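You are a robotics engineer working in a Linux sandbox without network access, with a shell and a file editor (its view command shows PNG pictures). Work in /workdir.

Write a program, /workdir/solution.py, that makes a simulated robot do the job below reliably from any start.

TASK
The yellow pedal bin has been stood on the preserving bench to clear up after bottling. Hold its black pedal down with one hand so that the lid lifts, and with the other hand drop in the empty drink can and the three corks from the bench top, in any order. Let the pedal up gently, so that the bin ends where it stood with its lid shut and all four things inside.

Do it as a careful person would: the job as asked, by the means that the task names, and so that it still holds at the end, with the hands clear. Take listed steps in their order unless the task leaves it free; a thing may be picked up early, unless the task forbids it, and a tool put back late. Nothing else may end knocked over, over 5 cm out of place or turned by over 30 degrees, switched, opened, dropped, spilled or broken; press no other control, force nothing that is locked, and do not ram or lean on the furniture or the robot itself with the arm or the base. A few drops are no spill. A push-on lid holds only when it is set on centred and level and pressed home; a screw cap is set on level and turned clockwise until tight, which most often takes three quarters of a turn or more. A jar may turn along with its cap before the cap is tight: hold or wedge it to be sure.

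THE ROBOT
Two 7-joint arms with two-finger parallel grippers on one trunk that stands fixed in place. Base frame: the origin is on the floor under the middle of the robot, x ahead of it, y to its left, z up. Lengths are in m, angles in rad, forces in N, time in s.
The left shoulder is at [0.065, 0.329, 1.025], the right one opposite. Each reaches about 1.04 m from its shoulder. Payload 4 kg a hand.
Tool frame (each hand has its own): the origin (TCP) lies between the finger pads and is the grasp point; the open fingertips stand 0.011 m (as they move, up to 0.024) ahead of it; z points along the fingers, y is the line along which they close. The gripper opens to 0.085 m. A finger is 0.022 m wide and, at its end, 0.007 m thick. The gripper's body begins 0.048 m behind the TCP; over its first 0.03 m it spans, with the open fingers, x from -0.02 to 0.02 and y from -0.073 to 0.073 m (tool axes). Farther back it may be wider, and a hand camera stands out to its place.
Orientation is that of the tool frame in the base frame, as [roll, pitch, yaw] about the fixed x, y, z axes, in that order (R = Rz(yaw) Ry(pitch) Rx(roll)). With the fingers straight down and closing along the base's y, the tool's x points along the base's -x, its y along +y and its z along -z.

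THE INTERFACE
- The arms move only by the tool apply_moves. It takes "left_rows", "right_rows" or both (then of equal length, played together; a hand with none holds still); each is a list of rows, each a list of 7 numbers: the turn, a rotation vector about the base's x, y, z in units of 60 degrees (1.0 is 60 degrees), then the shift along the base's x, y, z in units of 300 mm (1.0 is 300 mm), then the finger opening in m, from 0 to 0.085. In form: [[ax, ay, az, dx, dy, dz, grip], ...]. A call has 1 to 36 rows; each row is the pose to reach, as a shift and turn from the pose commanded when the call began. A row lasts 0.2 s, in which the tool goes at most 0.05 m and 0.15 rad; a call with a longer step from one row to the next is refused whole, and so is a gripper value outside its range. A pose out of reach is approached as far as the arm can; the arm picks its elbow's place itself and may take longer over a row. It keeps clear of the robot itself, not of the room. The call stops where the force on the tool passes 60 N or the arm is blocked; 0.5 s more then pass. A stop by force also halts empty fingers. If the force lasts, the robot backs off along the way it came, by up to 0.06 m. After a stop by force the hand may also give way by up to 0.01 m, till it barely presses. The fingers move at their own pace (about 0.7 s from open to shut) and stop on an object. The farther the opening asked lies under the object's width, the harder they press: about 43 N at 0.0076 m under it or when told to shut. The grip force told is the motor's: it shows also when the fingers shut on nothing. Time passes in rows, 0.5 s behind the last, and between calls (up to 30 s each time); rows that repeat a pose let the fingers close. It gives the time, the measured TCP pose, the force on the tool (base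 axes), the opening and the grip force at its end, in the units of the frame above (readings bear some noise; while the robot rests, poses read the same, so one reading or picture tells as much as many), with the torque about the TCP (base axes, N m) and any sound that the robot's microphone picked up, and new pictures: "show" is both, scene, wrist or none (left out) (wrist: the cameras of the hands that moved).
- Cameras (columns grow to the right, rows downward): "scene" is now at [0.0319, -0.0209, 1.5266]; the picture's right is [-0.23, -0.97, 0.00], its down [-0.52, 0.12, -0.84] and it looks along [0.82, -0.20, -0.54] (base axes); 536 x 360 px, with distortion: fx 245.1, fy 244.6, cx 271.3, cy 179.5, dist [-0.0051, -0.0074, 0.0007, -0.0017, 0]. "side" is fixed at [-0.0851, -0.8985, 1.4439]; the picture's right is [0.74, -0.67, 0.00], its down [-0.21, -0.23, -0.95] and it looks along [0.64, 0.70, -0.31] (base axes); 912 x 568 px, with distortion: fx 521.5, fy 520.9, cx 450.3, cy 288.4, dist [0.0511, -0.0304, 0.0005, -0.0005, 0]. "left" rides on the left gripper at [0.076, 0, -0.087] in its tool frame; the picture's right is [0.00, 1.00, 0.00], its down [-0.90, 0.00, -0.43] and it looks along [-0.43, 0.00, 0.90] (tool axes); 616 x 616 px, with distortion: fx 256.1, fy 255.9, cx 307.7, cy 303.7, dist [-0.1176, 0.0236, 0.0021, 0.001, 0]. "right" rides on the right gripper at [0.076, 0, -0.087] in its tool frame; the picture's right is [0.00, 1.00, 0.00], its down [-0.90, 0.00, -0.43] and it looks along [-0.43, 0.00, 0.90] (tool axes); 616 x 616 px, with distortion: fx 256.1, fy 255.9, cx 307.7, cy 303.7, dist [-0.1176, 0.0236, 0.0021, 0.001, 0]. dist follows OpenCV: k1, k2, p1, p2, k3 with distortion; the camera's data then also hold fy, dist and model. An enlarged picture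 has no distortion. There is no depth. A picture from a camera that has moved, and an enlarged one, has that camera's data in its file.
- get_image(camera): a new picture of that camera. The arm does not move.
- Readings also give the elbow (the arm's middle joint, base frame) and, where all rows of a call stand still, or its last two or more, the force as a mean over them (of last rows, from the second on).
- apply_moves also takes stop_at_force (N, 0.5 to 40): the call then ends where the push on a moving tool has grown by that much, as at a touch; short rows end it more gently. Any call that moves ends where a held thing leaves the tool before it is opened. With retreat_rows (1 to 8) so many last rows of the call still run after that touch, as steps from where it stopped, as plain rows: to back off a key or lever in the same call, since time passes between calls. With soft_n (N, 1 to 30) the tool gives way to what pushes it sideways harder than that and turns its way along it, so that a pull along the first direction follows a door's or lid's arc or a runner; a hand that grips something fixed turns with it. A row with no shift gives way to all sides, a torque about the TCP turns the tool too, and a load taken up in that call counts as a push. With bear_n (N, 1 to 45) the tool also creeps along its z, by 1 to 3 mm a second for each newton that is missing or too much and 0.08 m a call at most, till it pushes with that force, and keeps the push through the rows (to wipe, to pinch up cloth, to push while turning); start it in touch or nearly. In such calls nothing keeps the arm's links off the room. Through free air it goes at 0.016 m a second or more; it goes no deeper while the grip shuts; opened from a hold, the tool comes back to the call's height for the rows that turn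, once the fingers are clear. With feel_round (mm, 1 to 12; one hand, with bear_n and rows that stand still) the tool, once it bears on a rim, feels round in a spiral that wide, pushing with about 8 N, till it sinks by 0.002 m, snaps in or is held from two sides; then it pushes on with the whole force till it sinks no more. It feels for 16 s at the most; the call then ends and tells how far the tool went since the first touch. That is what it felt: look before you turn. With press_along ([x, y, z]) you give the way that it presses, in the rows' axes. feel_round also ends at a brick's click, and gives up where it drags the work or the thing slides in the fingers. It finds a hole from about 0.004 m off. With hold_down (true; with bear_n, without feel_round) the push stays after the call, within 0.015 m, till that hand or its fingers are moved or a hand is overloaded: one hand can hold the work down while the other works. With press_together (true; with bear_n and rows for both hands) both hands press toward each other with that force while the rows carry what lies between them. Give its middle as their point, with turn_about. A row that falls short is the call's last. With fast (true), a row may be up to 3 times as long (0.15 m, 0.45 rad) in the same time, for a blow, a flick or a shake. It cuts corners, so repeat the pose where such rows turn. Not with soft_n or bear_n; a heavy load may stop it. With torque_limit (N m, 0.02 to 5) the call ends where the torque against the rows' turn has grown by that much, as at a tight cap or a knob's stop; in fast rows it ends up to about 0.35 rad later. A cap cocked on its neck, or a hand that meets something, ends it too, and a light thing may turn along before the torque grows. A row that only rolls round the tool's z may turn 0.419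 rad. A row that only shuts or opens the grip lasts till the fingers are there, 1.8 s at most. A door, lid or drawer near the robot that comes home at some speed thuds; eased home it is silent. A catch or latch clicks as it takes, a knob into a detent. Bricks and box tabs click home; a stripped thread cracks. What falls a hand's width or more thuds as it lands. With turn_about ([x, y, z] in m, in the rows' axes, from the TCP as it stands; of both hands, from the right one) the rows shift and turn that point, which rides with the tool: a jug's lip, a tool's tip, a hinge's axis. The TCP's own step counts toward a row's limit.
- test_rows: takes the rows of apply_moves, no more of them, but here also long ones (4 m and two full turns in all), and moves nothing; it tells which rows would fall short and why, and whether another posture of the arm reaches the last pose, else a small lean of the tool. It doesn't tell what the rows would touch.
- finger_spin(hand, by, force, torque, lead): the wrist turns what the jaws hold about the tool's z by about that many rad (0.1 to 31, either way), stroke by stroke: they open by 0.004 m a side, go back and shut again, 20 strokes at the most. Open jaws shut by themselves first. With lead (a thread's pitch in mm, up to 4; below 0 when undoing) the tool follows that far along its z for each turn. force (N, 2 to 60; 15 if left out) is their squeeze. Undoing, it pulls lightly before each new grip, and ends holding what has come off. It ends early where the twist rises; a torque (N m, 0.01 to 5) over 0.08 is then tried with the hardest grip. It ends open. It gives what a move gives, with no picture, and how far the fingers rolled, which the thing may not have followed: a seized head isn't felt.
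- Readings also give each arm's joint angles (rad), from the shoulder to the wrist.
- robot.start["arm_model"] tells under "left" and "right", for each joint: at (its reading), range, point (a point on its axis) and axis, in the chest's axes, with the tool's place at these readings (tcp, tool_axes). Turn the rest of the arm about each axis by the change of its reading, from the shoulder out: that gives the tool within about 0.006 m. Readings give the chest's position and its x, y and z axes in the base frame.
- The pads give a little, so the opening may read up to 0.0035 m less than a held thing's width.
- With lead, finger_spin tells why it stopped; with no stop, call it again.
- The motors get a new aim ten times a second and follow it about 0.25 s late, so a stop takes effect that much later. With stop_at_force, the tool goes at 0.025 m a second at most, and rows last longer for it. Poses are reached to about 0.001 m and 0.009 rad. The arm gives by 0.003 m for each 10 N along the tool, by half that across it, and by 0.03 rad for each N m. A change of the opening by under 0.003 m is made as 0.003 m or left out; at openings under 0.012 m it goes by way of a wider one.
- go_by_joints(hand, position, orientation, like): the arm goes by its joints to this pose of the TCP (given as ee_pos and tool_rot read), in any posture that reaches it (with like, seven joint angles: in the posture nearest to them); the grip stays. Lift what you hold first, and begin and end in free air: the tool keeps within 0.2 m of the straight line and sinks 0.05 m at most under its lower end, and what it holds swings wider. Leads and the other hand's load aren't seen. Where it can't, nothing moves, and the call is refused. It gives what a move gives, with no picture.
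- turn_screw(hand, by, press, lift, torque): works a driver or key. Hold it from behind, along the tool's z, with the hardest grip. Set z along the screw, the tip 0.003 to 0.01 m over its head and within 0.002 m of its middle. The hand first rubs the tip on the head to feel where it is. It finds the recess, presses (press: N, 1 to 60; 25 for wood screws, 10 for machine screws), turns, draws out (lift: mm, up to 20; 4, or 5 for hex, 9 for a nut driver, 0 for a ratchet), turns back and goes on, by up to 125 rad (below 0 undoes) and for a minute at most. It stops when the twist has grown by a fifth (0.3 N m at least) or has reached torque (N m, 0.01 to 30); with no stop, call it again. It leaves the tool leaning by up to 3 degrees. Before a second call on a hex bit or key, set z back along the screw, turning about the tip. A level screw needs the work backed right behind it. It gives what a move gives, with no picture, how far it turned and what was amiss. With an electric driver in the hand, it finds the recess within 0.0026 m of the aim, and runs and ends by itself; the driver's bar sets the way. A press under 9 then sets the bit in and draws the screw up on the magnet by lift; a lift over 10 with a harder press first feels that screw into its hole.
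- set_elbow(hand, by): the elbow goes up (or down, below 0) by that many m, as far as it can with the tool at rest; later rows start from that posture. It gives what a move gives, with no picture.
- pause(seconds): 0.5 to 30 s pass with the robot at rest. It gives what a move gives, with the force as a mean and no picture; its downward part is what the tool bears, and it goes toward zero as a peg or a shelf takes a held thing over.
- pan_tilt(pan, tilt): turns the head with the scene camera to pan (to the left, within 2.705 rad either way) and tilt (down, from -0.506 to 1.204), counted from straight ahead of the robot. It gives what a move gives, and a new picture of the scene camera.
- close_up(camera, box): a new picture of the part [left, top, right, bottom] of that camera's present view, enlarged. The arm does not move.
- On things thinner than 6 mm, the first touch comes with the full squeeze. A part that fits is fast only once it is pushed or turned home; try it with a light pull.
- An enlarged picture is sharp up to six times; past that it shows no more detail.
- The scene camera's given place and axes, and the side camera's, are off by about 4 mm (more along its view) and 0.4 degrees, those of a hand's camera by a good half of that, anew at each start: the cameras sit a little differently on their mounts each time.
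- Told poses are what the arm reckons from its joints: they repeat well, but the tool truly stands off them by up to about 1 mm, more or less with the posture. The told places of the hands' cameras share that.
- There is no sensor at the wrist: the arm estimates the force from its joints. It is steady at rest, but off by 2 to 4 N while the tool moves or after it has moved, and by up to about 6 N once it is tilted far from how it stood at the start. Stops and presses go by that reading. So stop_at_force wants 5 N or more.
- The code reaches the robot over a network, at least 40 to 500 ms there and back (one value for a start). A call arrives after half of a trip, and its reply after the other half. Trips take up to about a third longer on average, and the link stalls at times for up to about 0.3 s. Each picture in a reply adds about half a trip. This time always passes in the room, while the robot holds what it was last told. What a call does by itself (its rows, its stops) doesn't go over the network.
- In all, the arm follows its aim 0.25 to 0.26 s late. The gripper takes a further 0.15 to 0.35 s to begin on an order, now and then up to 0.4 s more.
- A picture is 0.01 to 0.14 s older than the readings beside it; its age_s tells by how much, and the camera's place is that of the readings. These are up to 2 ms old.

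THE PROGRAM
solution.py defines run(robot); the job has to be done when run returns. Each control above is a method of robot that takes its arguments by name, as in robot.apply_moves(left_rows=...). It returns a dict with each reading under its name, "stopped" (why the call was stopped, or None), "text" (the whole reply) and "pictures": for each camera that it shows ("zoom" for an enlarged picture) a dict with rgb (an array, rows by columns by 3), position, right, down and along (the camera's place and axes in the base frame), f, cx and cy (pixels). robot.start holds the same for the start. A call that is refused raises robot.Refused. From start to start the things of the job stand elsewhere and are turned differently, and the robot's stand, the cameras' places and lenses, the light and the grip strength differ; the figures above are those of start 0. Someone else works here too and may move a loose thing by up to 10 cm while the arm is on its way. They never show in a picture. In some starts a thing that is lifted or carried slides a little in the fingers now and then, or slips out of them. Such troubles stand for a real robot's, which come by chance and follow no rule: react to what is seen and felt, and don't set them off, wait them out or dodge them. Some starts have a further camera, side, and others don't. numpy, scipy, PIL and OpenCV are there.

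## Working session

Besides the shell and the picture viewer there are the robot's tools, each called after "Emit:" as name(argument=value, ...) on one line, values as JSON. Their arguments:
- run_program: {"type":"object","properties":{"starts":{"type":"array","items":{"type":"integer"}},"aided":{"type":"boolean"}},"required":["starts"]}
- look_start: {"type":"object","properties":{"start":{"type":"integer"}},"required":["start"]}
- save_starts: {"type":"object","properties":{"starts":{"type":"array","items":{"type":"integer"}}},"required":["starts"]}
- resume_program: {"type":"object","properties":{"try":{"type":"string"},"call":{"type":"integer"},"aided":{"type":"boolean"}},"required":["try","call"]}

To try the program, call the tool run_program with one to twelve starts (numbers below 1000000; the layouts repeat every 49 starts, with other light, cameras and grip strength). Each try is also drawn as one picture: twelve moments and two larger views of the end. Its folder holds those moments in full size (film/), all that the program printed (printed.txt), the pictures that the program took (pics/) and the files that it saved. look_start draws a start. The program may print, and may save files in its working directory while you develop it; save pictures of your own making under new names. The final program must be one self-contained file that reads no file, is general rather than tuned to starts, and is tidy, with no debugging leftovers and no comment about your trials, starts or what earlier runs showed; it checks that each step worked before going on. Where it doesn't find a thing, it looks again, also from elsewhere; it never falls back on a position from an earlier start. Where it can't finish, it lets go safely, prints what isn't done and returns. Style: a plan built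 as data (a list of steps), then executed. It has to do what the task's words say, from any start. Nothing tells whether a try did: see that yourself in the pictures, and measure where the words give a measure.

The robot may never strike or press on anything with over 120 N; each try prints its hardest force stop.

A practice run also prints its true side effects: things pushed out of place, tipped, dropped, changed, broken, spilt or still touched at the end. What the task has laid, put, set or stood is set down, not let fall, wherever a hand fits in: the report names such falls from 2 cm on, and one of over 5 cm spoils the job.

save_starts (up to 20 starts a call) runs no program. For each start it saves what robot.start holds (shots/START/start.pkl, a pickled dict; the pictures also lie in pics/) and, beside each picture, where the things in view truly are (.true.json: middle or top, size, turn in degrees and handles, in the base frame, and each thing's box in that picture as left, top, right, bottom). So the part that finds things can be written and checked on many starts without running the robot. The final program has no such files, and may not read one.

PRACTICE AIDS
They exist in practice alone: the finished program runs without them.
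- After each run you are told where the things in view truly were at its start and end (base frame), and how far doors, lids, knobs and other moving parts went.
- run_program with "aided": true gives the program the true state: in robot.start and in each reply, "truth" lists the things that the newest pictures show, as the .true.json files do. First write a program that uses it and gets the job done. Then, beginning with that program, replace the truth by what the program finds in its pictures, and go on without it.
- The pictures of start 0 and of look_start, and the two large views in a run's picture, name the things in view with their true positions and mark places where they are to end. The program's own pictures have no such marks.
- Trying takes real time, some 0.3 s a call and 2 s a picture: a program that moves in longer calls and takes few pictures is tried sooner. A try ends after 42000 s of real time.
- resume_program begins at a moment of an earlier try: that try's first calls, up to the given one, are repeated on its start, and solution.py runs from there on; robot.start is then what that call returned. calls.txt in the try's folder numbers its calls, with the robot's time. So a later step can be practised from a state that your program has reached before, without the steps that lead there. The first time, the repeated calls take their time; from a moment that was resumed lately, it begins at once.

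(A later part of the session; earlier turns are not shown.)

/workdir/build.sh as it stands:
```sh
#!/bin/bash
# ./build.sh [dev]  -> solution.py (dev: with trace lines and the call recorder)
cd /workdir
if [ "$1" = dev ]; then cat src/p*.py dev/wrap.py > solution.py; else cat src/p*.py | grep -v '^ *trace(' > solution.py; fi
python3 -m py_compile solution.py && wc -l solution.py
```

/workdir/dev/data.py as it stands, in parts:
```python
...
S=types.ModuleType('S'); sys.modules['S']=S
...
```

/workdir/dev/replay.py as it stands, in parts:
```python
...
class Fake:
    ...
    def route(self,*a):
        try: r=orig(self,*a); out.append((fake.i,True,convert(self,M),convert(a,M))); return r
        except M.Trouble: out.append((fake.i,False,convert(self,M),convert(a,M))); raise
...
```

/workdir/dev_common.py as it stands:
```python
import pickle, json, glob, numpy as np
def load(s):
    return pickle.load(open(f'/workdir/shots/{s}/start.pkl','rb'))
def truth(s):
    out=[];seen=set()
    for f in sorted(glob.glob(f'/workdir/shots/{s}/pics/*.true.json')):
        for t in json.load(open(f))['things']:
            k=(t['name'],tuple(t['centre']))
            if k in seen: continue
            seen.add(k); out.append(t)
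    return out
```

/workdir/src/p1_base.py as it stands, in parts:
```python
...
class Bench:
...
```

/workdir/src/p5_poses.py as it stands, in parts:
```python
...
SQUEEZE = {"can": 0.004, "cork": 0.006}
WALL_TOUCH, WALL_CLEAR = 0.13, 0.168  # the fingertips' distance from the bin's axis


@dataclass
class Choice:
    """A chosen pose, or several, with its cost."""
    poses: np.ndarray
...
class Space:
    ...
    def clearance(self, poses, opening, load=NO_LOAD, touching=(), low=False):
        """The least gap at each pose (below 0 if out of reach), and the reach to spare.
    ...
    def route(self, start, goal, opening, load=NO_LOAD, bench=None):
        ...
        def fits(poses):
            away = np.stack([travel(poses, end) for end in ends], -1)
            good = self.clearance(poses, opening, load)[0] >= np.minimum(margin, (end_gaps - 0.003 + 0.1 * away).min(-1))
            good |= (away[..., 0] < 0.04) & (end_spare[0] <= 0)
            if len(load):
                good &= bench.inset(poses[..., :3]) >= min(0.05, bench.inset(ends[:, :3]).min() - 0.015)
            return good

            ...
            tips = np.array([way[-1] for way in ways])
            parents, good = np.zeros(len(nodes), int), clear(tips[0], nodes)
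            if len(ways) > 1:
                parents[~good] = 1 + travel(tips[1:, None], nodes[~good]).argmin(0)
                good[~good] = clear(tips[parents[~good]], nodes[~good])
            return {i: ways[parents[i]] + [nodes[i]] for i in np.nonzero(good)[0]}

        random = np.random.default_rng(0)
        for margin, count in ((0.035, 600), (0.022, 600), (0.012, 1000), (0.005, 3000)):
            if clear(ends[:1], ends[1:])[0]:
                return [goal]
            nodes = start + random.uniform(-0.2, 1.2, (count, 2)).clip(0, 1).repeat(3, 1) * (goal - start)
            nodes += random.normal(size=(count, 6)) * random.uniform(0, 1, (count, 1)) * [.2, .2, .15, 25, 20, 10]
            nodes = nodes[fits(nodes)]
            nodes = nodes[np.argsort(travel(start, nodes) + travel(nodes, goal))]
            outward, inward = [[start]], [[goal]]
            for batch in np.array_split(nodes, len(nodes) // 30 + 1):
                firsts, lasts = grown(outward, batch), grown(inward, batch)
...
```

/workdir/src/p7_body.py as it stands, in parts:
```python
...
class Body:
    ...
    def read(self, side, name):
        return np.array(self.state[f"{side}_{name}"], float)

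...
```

```bash
cd /workdir; cat src/p3*.py src/p4*.py
```

```text
# ---------------------------------------------------------------- pictures

def blur(image, sigma):
    return cv2.GaussianBlur(image, (0, 0), sigma)


def disc(radius):
    size = 2 * int(round(radius)) + 1
    return cv2.getStructuringElement(cv2.MORPH_ELLIPSE, (size, size))


def patches(mask, thickness, least):
    """The pixels (u, v) of each connected patch that is thick and large enough, largest first."""
    mask = cv2.morphologyEx(np.uint8(mask), cv2.MORPH_OPEN, disc(thickness / 2))
    _, labels, stats, _ = cv2.connectedComponentsWithStats(mask)
    order = 1 + np.argsort(-stats[1:, cv2.CC_STAT_AREA])
    return [np.argwhere(labels == i)[:, ::-1] for i in order[:12] if stats[i, cv2.CC_STAT_AREA] >= least]


def lens_of(picture):
    return np.array([[picture["f"], 0, picture["cx"]],
                     [0, picture.get("fy", picture["f"]), picture["cy"]], [0, 0, 1.0]])


def axes_of(picture):
    return Rotation.from_matrix([picture["right"], picture["down"], picture["along"]]).as_matrix()


def undistorted(picture):
    rgb = np.ascontiguousarray(picture["rgb"], np.uint8)
    return cv2.undistort(rgb, lens_of(picture), np.array(picture["dist"], float)) if "dist" in picture else rgb


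def mosaic(picture, zooms, times=3):
    """A picture, enlarged, with sharper pictures of its parts pasted in."""
    rgb = cv2.resize(undistorted(picture), None, fx=times, fy=times, interpolation=cv2.INTER_CUBIC)
    whole = {key: picture[key] for key in ("position", "right", "down", "along")}
    whole.update(rgb=rgb, f=times * picture["f"], fy=times * picture.get("fy", picture["f"]),
                 cx=times * (picture["cx"] + 0.5) - 0.5, cy=times * (picture["cy"] + 0.5) - 0.5)
    for zoom in zooms:
        warp = lens_of(whole) @ axes_of(whole) @ axes_of(zoom).T @ np.linalg.inv(lens_of(zoom))
        tile = np.dstack([zoom["rgb"], np.full(zoom["rgb"].shape[:2], 255)]).astype(np.uint8)
        tile = cv2.warpPerspective(tile, warp, rgb.shape[1::-1])
        inside = tile[..., 3] == 255
        rgb[inside] = np.clip(tile[inside, :3] * (rgb[inside].mean() / tile[inside, :3].mean()), 1, 255)
    return whole


class View:
    """An undistorted picture with its camera.

    `light`, `red` and `yellow` are log G, log R/G and log G/B, less those of the bench's wood,
    which takes out exposure and colour cast. `seen` is false where the robot is in the way.
    """

    def __init__(self, picture, robot_balls, on_hand=False):
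        self.rgb, self.lens = undistorted(picture), lens_of(picture)
        self.origin, self.axes = np.array(picture["position"], float), axes_of(picture)
        self.on_hand = on_hand
        self.height, self.width = self.rgb.shape[:2]
        self.coarse = np.dstack(np.meshgrid(np.arange(0, self.width, 4), np.arange(0, self.height, 4)))
        rays = self.rays(self.coarse)
        self.seen = self.enlarged(self.unblocked(rays, robot_balls)) & self.rgb.any(-1)
        r, g, b = np.moveaxis(np.log(self.rgb.astype(np.float32) + 4), -1, 0)
        tones = np.dstack([blur(g, 0.6), blur(r - g, 1.2), blur(g - b, 1.2)])
        wood = self.wood_tone(tones[::4, ::4][self.seen[::4, ::4] & (rays[..., 2] < -0.25)])
        self.light, self.red, self.yellow = np.moveaxis(tones - wood, -1, 0)

    @staticmethod
    def wood_tone(tones):
        wood = np.array([4.8, 0.28, 0.49], np.float32)
        for spread in ((0.9, 0.16, 0.2), (0.6, 0.08, 0.12), (0.5, 0.05, 0.08)):
            like = tones[(np.abs(tones - wood) < spread).all(1)]
            if len(like) > 50:
                wood = np.median(like, 0)
        return wood

    def unblocked(self, rays, balls):
        blocked = np.zeros(rays.shape[:2], bool)
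        for *centre, radius in balls:
            offset = centre - self.origin
            reach = np.linalg.norm(offset)
            if reach > radius + 0.02:
                blocked |= rays @ offset > reach * np.cos(np.arcsin(radius / reach) + 0.02)
        return ~blocked

    def enlarged(self, coarse_mask):
        return np.kron(coarse_mask, np.ones((4, 4), bool))[:self.height, :self.width]

    def rays(self, uv):
        flat = (uv - self.lens[:2, 2]) / np.diag(self.lens)[:2]
        return unit(np.concatenate([flat, np.ones_like(flat[..., :1])], -1) @ self.axes)

    def project(self, points):
        local = (points - self.origin) @ self.axes.T
        return local[..., :2] / np.maximum(local[..., 2:], 0.02) * np.diag(self.lens)[:2] + self.lens[:2, 2]

    def on_plane(self, uv, z):
        rays = self.rays(uv)
        return self.origin + rays * (z - self.origin[2]) / np.minimum(rays[..., 2:], -1e-3)

    def scale(self, point):
        """Pixels per metre at a point, as the mean of both directions."""
        offset = point - self.origin
        depth = max(offset @ self.axes[2], 0.05)
        return self.lens[0, 0] * np.sqrt(np.linalg.norm(offset) / depth) / depth

    def sample(self, image, points):
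        """Values of an image at a two-dimensional array of points; 0 outside the picture."""
        uv = self.project(points).astype(np.float32)
        return cv2.remap(image.astype(np.float32), uv, None, cv2.INTER_LINEAR)

    def hull(self, points):
        return cv2.convexHull(self.project(points).astype(np.float32))[:, 0]

    def along_outline(self, image, points):
        """The mean of an image along the outline of a convex body."""
        mask = cv2.polylines(np.zeros(image.shape, np.uint8), [np.int32(np.round(self.hull(points)))], True, 1)
        return float(image[mask > 0].mean()) if mask.any() else 0.0

    def covered(self, solids, margin=0.0, above=0.0):
        """The pixels that solids cover, or their parts above a height."""
        mask = np.zeros((self.height, self.width), np.uint8)
        for solid in solids:
            corners = np.maximum(solid.corners(), [-9, -9, above])
            corners = corners[(corners - self.origin) @ self.axes[2] > 0.02]
            if len(corners) > 2:
                outline = np.int32(np.round(self.hull(corners)))
                cv2.fillConvexPoly(mask, outline, 1)
                cv2.polylines(mask, [outline], True, 1, int(2 * margin * self.scale(solid.centre)) + 1)
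        return mask > 0

    def over(self, bench, inset):
        """The pixels that look at the bench's top."""
        return self.enlarged(bench.inset(self.on_plane(self.coarse, BENCH_Z)) > inset)

    def near(self, points):
        """Whether small things at these places are near enough to be told."""
        return apart(points, self.origin) < (0.33 if self.on_hand else 1.4)

    def bin_yellow(self):
        return ramp(self.yellow, 0.1, 0.34) * (self.red > -0.16) * (self.red < 0.12)

    def black(self):
        return ramp(self.light, -0.3, -0.7) * ramp(self.yellow, 0.02, -0.12) * (self.yellow > -0.75)

    def clay(self):
        return ramp(self.red, 0.05, 0.15) * (self.yellow > -0.3)

    def blue(self):
        return (self.yellow < -0.75) & (self.red < -0.35)

    def teal(self):
        return (self.red < -0.4) & (self.yellow < -0.1) & (self.yellow > -0.6) & (self.light > -0.8)

    def green(self):
        return (self.red < -0.22) & (self.yellow > -0.05)

    def unlike_wood(self):
        return ramp(np.hypot(self.red / 0.11, self.yellow / 0.17), 0.6, 1.4)

    def strange(self):
        return np.hypot(self.red, self.yellow) > 0.25

    def woody(self):
        """Wood, also in shadow or behind glass, unless it is overexposed."""
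        like = (np.abs(self.yellow) < 0.2) & (np.abs(self.red + 0.04) < 0.16) & (self.light > -0.8)
        return cv2.erode(np.uint8(like & self.seen & (self.rgb[..., 0] < 250)), disc(3)) > 0

    def glassy(self):
        """The faint green that glass gives to the wood behind it."""
        tint, wood = 0.6 * self.yellow - self.red, np.float32(self.woody())
        usual = blur((tint * wood)[::4, ::4], 15) / (blur(wood[::4, ::4], 15) + 1e-3)
        return ramp(blur(tint, 2) - cv2.resize(usual, (self.width, self.height)), 0.004, 0.024) * wood

    def dark_lines(self):
        """Thin dark lines on the wood, such as the outline of a glass."""
        lines = ramp(blur(self.light, 4) - blur(self.light, 1), 0.03, 0.09) * self.woody()
        return cv2.dilate(np.float32(lines), disc(2))

    def speckled(self):
        """Cork: the colour of wood, but with edges in all directions instead of a grain."""
        du, dv = (cv2.Sobel(self.light, cv2.CV_32F, *order) / 8 for order in ((1, 0), (0, 1)))
        uu, uv, vv = (blur(product, 2.5) for product in (du * du, du * dv, dv * dv))
        weaker = np.sqrt(np.maximum((uu + vv) / 2 - np.hypot((uu - vv) / 2, uv), 0))
        red, yellow = blur(self.red, 3), blur(self.yellow, 3)
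        by_black = cv2.dilate(cv2.erode(np.uint8(self.light < -0.9), disc(3)), disc(9))
        return ramp(weaker, 0.015, 0.045) * (np.abs(red) < 0.15) * (np.abs(yellow + 0.07) < 0.25) * (1 - by_black)


class Evidence:
    """Per-pixel votes for (+1) and against (-1) something, to be summed within outlines."""

    def __init__(self, view, belief, valid=True):
        self.view = view
        votes = (2 * belief.astype(np.float32) - 1) * (view.seen & valid)
        self.sums = np.pad(np.cumsum(votes, 1, np.float32), ((1, 1), (1, 0)))

    def within(self, points):
        """The votes within the outline of a convex body."""
        corners = self.view.hull(points).astype(float)
        edges = np.roll(corners, -1, 0) - corners
        pieces = np.clip(np.abs(edges[:, 1]), 1, 400).astype(int)
        edge = np.repeat(np.arange(len(edges)), pieces)
        share = (np.arange(len(edge)) - (np.cumsum(pieces) - pieces)[edge] + 0.5) / pieces[edge]
        u, v = (corners[edge] + share[:, None] * edges[edge]).T
        sums = map_coordinates(self.sums, [v + 1, u + 0.5], order=1, mode="nearest")
        return float(sums @ (edges[edge, 1] / pieces[edge]))

    def share(self, points):
        """The same as a share of the outline's area."""
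        return self.within(points) / max(cv2.contourArea(self.view.hull(points)), 1.0)


# ---------------------------------------------------------------- finding things

def best_fit(score, guess, steps):
    """The parameters near a guess with the highest score."""
    guess, steps = np.asarray(guess, float), np.asarray(steps, float)
    simplex = np.vstack([np.zeros(len(guess)), np.eye(len(guess))])
    found = minimize(lambda x: -score(guess + x * steps), simplex[0], method="Nelder-Mead",
                     options={"initial_simplex": simplex, "xatol": 0.02, "fatol": 1e3})
    return guess + found.x * steps


def standing(xy, outline):
    return rings(at_height(xy, BENCH_Z), outline)


def fit_round(evidence, outline, starts):
    """The best place for an upright body of revolution, and the greatest share of votes for it."""
    if not len(starts):
        return None, 0.0
    weights = [(3.0 if e.view.on_hand else 1.0) / e.view.scale(at_height(starts[0], 1.0)) ** 2 for e in evidence]

    def score(xy):
        return 1e6 * np.dot(weights, [e.within(standing(xy, outline)) for e in evidence])

    xy = max((best_fit(score, start, (0.02, 0.02)) for start in starts), key=score)
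    return xy, max(e.share(standing(xy, outline)) for e in evidence)


def spot_round(view, belief, outline):
    """Rough places of upright bodies of one colour."""
    middle = BENCH_Z + (outline[0][0] + outline[-1][0]) / 2
    places = [view.on_plane(uv.mean(0), middle)[:2] for uv in patches((belief > 0.5) & view.seen, 4, 100)[:4]]
    return [xy for xy in places if np.linalg.norm(xy) < 1.6]


def find_bin(views, guess=None, yaws=np.arange(-180.0, 180.0, 2.0)):
    """The shut bin's place and the way its pedal points, out of these ways; or None."""
    starts = [guess.xy] if guess else spot_round(views[0], views[0].bin_yellow(), BIN_YELLOW)
    evidence = [Evidence(view, view.bin_yellow()) for view in views]
    own, share = fit_round(evidence[:1], BIN_YELLOW, starts)
    if share < 0.1:
        return None
    xy = fit_round(evidence, BIN_YELLOW, [own])[0]
    scores = sum(parts_shown(view, xy if view.on_hand else own, yaws) for view in views)
    top = np.maximum(scores - scores.max() + 0.1 * np.ptp(scores), 0) + 1e-12
    top *= np.abs(wrap(yaws - yaws[scores.argmax()])) < 20
    return Bin(xy, float(heading_of(top @ level(yaws))), rough=not any(view.on_hand for view in views))


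def parts_shown(view, xy, yaws):
    """For each way that the bin's pedal may point, the area over which a view bears its black parts out."""
    belief = (0.35 + 0.65 * view.black()) * (1 - view.bin_yellow())
    near = Evidence(view, belief)
    far = Evidence(view, belief, ~view.covered([post(xy, BIN_RADIUS - 0.003, BIN_TOP_Z - 0.02)]))
    areas = np.zeros(len(yaws))
    for (i, yaw), name in itertools.product(enumerate(yaws), BIN_PARTS):
        part = Bin(xy, yaw).part(name)
        facing = unit(part.centre[:2] - xy) @ (view.origin[:2] - xy) > BIN_RADIUS
        areas[i] += (near if facing else far).within(part.corners()) / view.scale(part.centre) ** 2
    return areas


def mouth_shows(view, bin_):
    """Whether the bin's dark inside shows where the shut lid would be, or None if hidden."""
    mouth = Cylinder(at_height(bin_.xy, BIN_RIM_Z), 0.8 * BIN_MOUTH, 0.001)
    pixels = view.covered([mouth]) & view.seen & ~view.covered(bin_.raised_lid() if bin_.lid else [], 0.015)
    return bool(view.bin_yellow()[pixels].mean() < 0.6) if pixels.sum() > 50 else None


def find_bench(view, bin_):
    """The bench's direction and edges, from the wood around the bin; or None."""
    offsets = np.arange(-1.0, 1.0, 0.005)
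    wood = (view.unlike_wood() < 0.5) & view.seen

    def plan(image, heading):
        bench = Bench(heading, 0, 0, 0)
        depth, along = bench.local(at_height(bin_.xy, 0))
        depths, alongs = depth + offsets[60:300], along + offsets
        return view.sample(image, bench.point(depths[:, None], alongs[None, :])), depths, alongs

    def straightness(heading):
        return (np.diff(plan(wood, heading)[0].sum(1), axis=0).clip(None, 0) ** 2).sum()

    heading = max(heading_of(bin_.xy) + np.arange(-45.0, 45.0, 1.5), key=straightness)
    heading = float(max(heading + np.arange(-1.5, 1.6, 0.25), key=straightness))
    share, depths, alongs = plan(wood, heading)
    rows = share.sum(1)
    middle = int(np.argmin(np.abs(offsets[60:300])))
    back = middle + int(np.argmax(rows[middle:-4] - rows[middle + 4:])) + 2
    columns = share[back - 80:back - 10].mean(0) > 0.25
    if rows[back - 10] < 60 or not columns.any():
        return None
    light = plan(view.light, heading)[0]
    shown = (plan(view.seen, heading)[0] > 0.99) & columns
    rises = ((light[2:] - light[:-2] > 0.15) & shown[2:] & shown[:-2]).sum(1)[:back - 85]
    front = np.nonzero(rises >= 0.5 * rises.max())[0][-1] + 1
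    return Bench(heading, depths[front], depths[back], alongs[np.argmax(columns)])


def find_crock(views, room, least):
    """Solids for the clay crock on its stand, if it gets at least this share of the votes."""
    starts = [xy for view in views for xy in spot_round(view, view.clay(), CROCK_POT)
              if room.bench.inset(at_height(xy, 0)) > 0]
    xy, share = fit_round([Evidence(view, view.clay(), view.bin_yellow() < 0.5) for view in views], CROCK_POT, starts)
    trace("crock", xy, share)
    return crock_solids(xy, room.bench.heading) if share > least else []


def find_crusher(view, room):
    """Solids for the can crusher, known by its blue plate; or none."""
    bench = room.bench
    for uv in patches(view.blue() & view.seen, 2, 60)[:1]:
        points = view.on_plane(uv, BENCH_Z + 0.01)
        depth, along = bench.local(points[bench.inset(points) > 0.08])
        if len(depth) > 60:
            front = bench.point(np.percentile(depth, 1), np.percentile(along, (2, 98)).mean())
            return crusher_solids(front, bench.heading)
    return []


def likely_places(view, belief, bench, solids, size, least):
    """Free places on the bench where the belief is strongest over a body of this size, best first."""
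    (radius, length), step = size, 0.004
    cells = bench.point(np.arange(bench.front, bench.wall, step)[:, None], bench.end + np.arange(0, BENCH_LENGTH, step))
    strength = blur(np.mean([view.sample(belief, cells + share * length * UP) for share in (0.2, 0.5, 0.8)], 0),
                    0.5 * radius / step)
    peaks = (strength > least) & (strength >= cv2.dilate(strength, disc(1.5 * radius / step)))
    peaks &= view.near(cells)
    places = cells[peaks][np.argsort(-strength[peaks])]
    probes = np.c_[places + 0.02 * UP, np.full(len(places), 0.5 * radius)]
    return places[gap_to(solids, probes[:, None]) > 0][:8, :2]


def fit_thing(evidence, kind, xy):
    """The thing near a place, standing or lying, and the share of votes for it."""
    radius = SIZES[kind][0]

    def votes(x):
        return evidence.within(Thing(kind, x[:2], *x[2:]).outline())

    upright = best_fit(votes, xy, (radius / 2, radius / 2))
    lying = best_fit(votes, max(([*xy, heading] for heading in range(0, 180, 20)), key=votes),
                     (radius / 2, radius / 2, 15))
    best = lying if votes(lying) > 1.15 * max(votes(upright), 0) else upright
    thing = Thing(kind, best[:2], *best[2:], rough=not evidence.view.on_hand)
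    return thing, evidence.share(thing.outline())


def find_can(view, room):
    """The can as a list of one or none. It is known by its teal label, or from above where it is expected."""
    teal, others = view.teal() & view.seen, room.others()
    valid = teal | view.over(room.bench, 0.015) & ~view.covered(others, 0.004)
    belief = view.unlike_wood() * ~view.green()
    places = [view.on_plane(uv.mean(0), BENCH_Z + 0.07) for uv in patches(teal, 2, 25)[:5]]
    places = [place[:2] for place in places
              if room.bench.inset(place) > -0.02 and min(solid.distance(place) for solid in others) > 0]
    if view.on_hand:
        places += list(likely_places(view, belief * (valid & view.seen), room.bench, others, SIZES["can"], 0.5)[:2])
    evidence, label = Evidence(view, belief, valid), Evidence(view, 0.5 + 0.5 * teal)
    fits = sorted((fit_thing(evidence, "can", xy) for xy in places), key=lambda fit: -fit[1])
    known = [thing.xy for thing in room.things if thing.kind == "can" and view.on_hand]
    return [can for can, share in fits if view.near(can.xy) and (
        share > 0.2 and label.share(can.outline()) > 0.05
        or share > 0.6 and any(apart(can.xy, xy) < 0.15 for xy in known))][:1]


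def find_corks(view, room, cans):
    others, belief = room.others() + [can.solid() for can in cans], view.speckled()
    valid = view.seen & ~view.covered(others, 0.004, above=BENCH_Z + 0.045)
    corks = []
    for xy in likely_places(view, belief * valid, room.bench, others, SIZES["cork"], 0.25):
        cork, share = fit_thing(Evidence(view, belief, valid), "cork", xy)
        if share > 0.5:
            corks.append(cork)
            valid &= ~view.covered([cork.solid()], 0.002)
    return corks[:WANTED["cork"]]


def find_things(view, room):
    cans = find_can(view, room)
    return cans + find_corks(view, room, cans)


def standing_in(view, uv):
    """An upright cylinder that accounts for a patch of the picture."""
    offsets = (view.on_plane(uv, BENCH_Z) - view.origin)[:, :2]
    middle = heading_of(offsets.mean(0))
    low, high = np.percentile(wrap(heading_of(offsets) - middle), (0.5, 99.5))
    near, far = np.percentile(np.linalg.norm(offsets, axis=1), (0.5, 99.5))
    sine = np.sin(np.radians(high - low) / 2)
    radius = near * sine
    height = (view.origin[2] - BENCH_Z) * (1 - (near + radius) / far)
    return post(view.origin + (near + 0.5 * radius) * level(middle + (low + high) / 2), radius,
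                BENCH_Z + np.clip(height, 1.6 * radius, 0.2))


def find_clutter(view, room):
    """Solids for the other coloured things that stand on the bench."""
    known = room.others() + [thing.solid() for thing in room.things]
    free = view.seen & view.over(room.bench, 0.03) & ~view.covered(known, 0.012)
    return [standing_in(view, uv) for mask in (view.green(), view.strange() & ~view.green())
            for uv in patches(mask & free, view.width / 100, view.width ** 2 / 2000)]


def find_cruet(view, room):
    """A solid for the glass cruet, known by its tint and its outline, as a list of one or none."""
    solids = room.crock + room.crusher + room.bin.solids() + [thing.solid() for thing in room.things]
    tint, lines = view.glassy(), view.dark_lines()
    valid = view.over(room.bench, 0.0) & ~view.covered(solids) & view.woody()
    evidence, best = Evidence(view, tint, valid), (0.9, [])
    for place in likely_places(view, (tint + lines) * valid, room.bench, solids, CRUET, 0.3):
        xy, share = fit_round([evidence], CRUET_GLASS, [place])
        score = share + 2 * view.along_outline(lines, standing(xy, CRUET_GLASS))
        trace("cruet", xy, share, score)
        best = max(best, (score, [post(xy, CRUET[0], BENCH_Z + CRUET[1])]), key=lambda fit: fit[0])
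    return best[1]
```

```bash
cd /workdir/dev; cat > t_route.py <<'E'
from data import *
import time
for f in ['routes_023_start66.pkl','routes_019_start19.pkl']:
    R=pickle.load(open(f,'rb'))
    print(f,len(R))
    for i,ok,s,a in R:
        if ok: continue
        t=time.time()
        try: r=s.route(*a); print(i,'ok',len(r),round(time.time()-t,1))
        except S.Trouble: print(i,'FAIL',round(time.time()-t,1))
        print('  start',a[0],'goal',a[1],'gaps',s.clearance(np.array(a[:2]),a[2],a[3]), 'inset', a[4].inset(np.array(a[:2])[:,:3]), a[4])
        for inset in (0.03,0.0,-0.03,-0.1):
            b=S.Bench(a[4].heading,a[4].front-(0.05-inset),a[4].wall,a[4].end)
            t=time.time()
            try: r=s.route(*a[:4],b); print('  ',inset,'ok',len(r),round(time.time()-t,1), [p for p in r])
            except S.Trouble: print('  ',inset,'FAIL',round(time.time()-t,1))
E
python3 t_route.py
```

```text
routes_023_start66.pkl 41
127 FAIL 1.8
  start [  0.524  -0.469   1.007 -17.506  67.5     0.   ] goal [  0.593  -0.046   1.301 -15.748 -12.      0.   ] gaps (array([0.028, 0.036]), array([0.069, 0.059])) inset [0.065 0.133] Bench(heading=-0.0757644631766512, front=np.float64(0.4600576014123112), wall=np.float64(1.0650576014123119), end=np.float64(-0.6546946557659231))
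   0.03 ok 4 1.9 [array([  0.498,  -0.16 ,   1.278, -29.14 ,  41.117,  -2.2  ]), array([  0.501,  -0.056,   1.289, -11.015,  60.363,  -0.799]), array([ 0.496, -0.058,  1.372, -0.815, 45.591,  0.682]), array([  0.593,  -0.046,   1.301, -15.748, -12.   ,   0.   ])]
   0.0 ok 3 1.9 [array([ 0.462, -0.136,  1.283,  3.99 , 18.309, -7.501]), array([ 0.5  , -0.062,  1.338, -4.501, 10.134, -4.022]), array([  0.593,  -0.046,   1.301, -15.748, -12.   ,   0.   ])]
   -0.03 ok 3 0.9 [array([ 0.437, -0.07 ,  1.281, -7.889, 54.716, -8.051]), array([ 0.546, -0.009,  1.341, -5.568, 48.162, -5.778]), array([  0.593,  -0.046,   1.301, -15.748, -12.   ,   0.   ])]
   -0.1 ok 3 1.0 [array([ 0.437, -0.07 ,  1.281, -7.889, 54.716, -8.051]), array([ 0.501,  0.02 ,  1.363,  6.126, 22.774,  1.834]), array([  0.593,  -0.046,   1.301, -15.748, -12.   ,   0.   ])]
routes_019_start19.pkl 65
140 ok 6 0.5
  start [ 0.825  0.258  0.931 15.383 30.     0.   ] goal [ 0.618 -0.046  1.277 -4.232  0.     0.   ] gaps (array([0.026, 0.028]), array([0.076, 0.089])) inset [0.254 0.156] Bench(heading=-0.3901962407873808, front=np.float64(0.4629401883025245), wall=np.float64(1.077940188302525), end=np.float64(-0.6562653691049882))
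   0.03 ok 3 0.5 [array([ 0.503,  0.165,  1.159, 34.158, 31.031,  3.539]), array([ 0.568, -0.002,  1.281, 17.422, 33.69 , -5.815]), array([ 0.618, -0.046,  1.277, -4.232,  0.   ,  0.   ])]
   0.0 ok 4 0.2 [array([  0.545,   0.125,   1.095, -19.405,  27.214,  17.42 ]), array([  0.47 ,  -0.022,   1.179, -12.534,  35.756, -23.611]), array([  0.545,  -0.076,   1.306, -13.481,  15.221,   4.45 ]), array([ 0.618, -0.046,  1.277, -4.232,  0.   ,  0.   ])]
   -0.03 ok 3 0.1 [array([ 0.549,  0.194,  1.226,  2.736, 24.888,  8.366]), array([  0.436,  -0.108,   1.296, -25.432,  54.778,  -7.659]), array([ 0.618, -0.046,  1.277, -4.232,  0.   ,  0.   ])]
   -0.1 ok 3 0.1 [array([ 0.549,  0.194,  1.226,  2.736, 24.888,  8.366]), array([  0.436,  -0.108,   1.296, -25.432,  54.778,  -7.659]), array([ 0.618, -0.046,  1.277, -4.232,  0.   ,  0.   ])]
238 ok 6 0.4
  start [ 0.834  0.248  0.931 14.698 30.     0.   ] goal [ 0.618 -0.05   1.277 -4.538  0.     0.   ] gaps (array([0.021, 0.031]), array([0.08, 0.09])) inset [0.232 0.169] Bench(heading=-0.563032606349225, front=np.float64(0.4487046829294855), wall=np.float64(1.063704682929486), end=np.float64(-0.6622832109308247))
   0.03 ok 6 0.5 [array([ 0.673,  0.21 ,  1.081,  5.382, 19.534, -0.848]), array([ 0.579,  0.133,  1.105, 17.852, 22.041,  7.351]), array([ 0.534,  0.046,  1.098, -0.8  ,  6.839, -5.477]), array([  0.49 ,   0.003,   1.194, -21.089,  -3.802,   6.105]), array([  0.518,  -0.09 ,   1.282, -13.775,  -7.804,   1.081]), array([ 0.618, -0.05 ,  1.277, -4.538,  0.   ,  0.   ])]
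   0.0 ok 5 0.2 [array([ 0.708,  0.265,  1.065, 21.044, 13.837, -0.955]), array([  0.546,   0.12 ,   1.094, -19.72 ,  27.214,  17.42 ]), array([  0.472,  -0.028,   1.178, -13.146,  35.756, -23.611]), array([  0.544,  -0.081,   1.306, -13.941,  15.221,   4.45 ]), array([ 0.618, -0.05 ,  1.277, -4.538,  0.   ,  0.   ])]
   -0.03 ok 3 0.1 [array([ 0.608,  0.228,  1.153, 18.054, 13.642, -4.991]), array([  0.436,  -0.112,   1.296, -26.116,  54.778,  -7.659]), array([ 0.618, -0.05 ,  1.277, -4.538,  0.   ,  0.   ])]
   -0.1 ok 3 0.1 [array([ 0.608,  0.228,  1.153, 18.054, 13.642, -4.991]), array([  0.436,  -0.112,   1.296, -26.116,  54.778,  -7.659]), array([ 0.618, -0.05 ,  1.277, -4.538,  0.   ,  0.   ])]
```

```bash
cd /workdir; python3 - <<'E'
p='src/p5_poses.py'; s=open(p).read()
s=s.replace("""good &= bench.inset(poses[..., :3]) >= min(0.05, bench.inset(ends[:, :3]).min() - 0.015)""","""good &= bench.inset(poses[..., :3]) >= min(inset, bench.inset(ends[:, :3]).min() - 0.015)""")
s=s.replace("""        for margin, count in ((0.035, 600), (0.022, 600), (0.012, 1000), (0.005, 3000)):
""","""        for margin, inset, count in ROUTE_SEARCHES:
""")
s=s.replace("""WALL_TOUCH, WALL_CLEAR = 0.13, 0.168  # the fingertips' distance from the bin's axis
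""","""WALL_TOUCH, WALL_CLEAR = 0.13, 0.168  # the fingertips' distance from the bin's axis

# From the most careful on: the gap to keep, how far inside the bench's edge a load stays, and the poses to try.
ROUTE_SEARCHES = ((0.035, 0.05, 600), (0.022, 0.05, 600), (0.012, 0.05, 1000), (0.005, 0.05, 3000),
                  (0.012, 0.025, 3000), (0.005, 0.025, 3000), (0.005, 0.0, 3000))
""")
open(p,'w').write(s)
E
cd dev; sed -i 's/^        for inset in (0.03,0.0,-0.03,-0.1):/        for inset in ():/' t_route.py; python3 t_route.py; cd ..; ./build.sh dev; cp -r src src_bak5
```

```text
routes_023_start66.pkl 41
127 ok 5 3.8
  start [  0.524  -0.469   1.007 -17.506  67.5     0.   ] goal [  0.593  -0.046   1.301 -15.748 -12.      0.   ] gaps (array([0.028, 0.036]), array([0.069, 0.059])) inset [0.065 0.133] Bench(heading=-0.0757644631766512, front=np.float64(0.4600576014123112), wall=np.float64(1.0650576014123119), end=np.float64(-0.6546946557659231))
routes_019_start19.pkl 65
140 ok 6 0.5
  start [ 0.825  0.258  0.931 15.383 30.     0.   ] goal [ 0.618 -0.046  1.277 -4.232  0.     0.   ] gaps (array([0.026, 0.028]), array([0.076, 0.089])) inset [0.254 0.156] Bench(heading=-0.3901962407873808, front=np.float64(0.4629401883025245), wall=np.float64(1.077940188302525), end=np.float64(-0.6562653691049882))
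238 ok 6 0.5
  start [ 0.834  0.248  0.931 14.698 30.     0.   ] goal [ 0.618 -0.05   1.277 -4.538  0.     0.   ] gaps (array([0.021, 0.031]), array([0.08, 0.09])) inset [0.232 0.169] Bench(heading=-0.563032606349225, front=np.float64(0.4487046829294855), wall=np.float64(1.063704682929486), end=np.float64(-0.6622832109308247))
1972 solution.py
```

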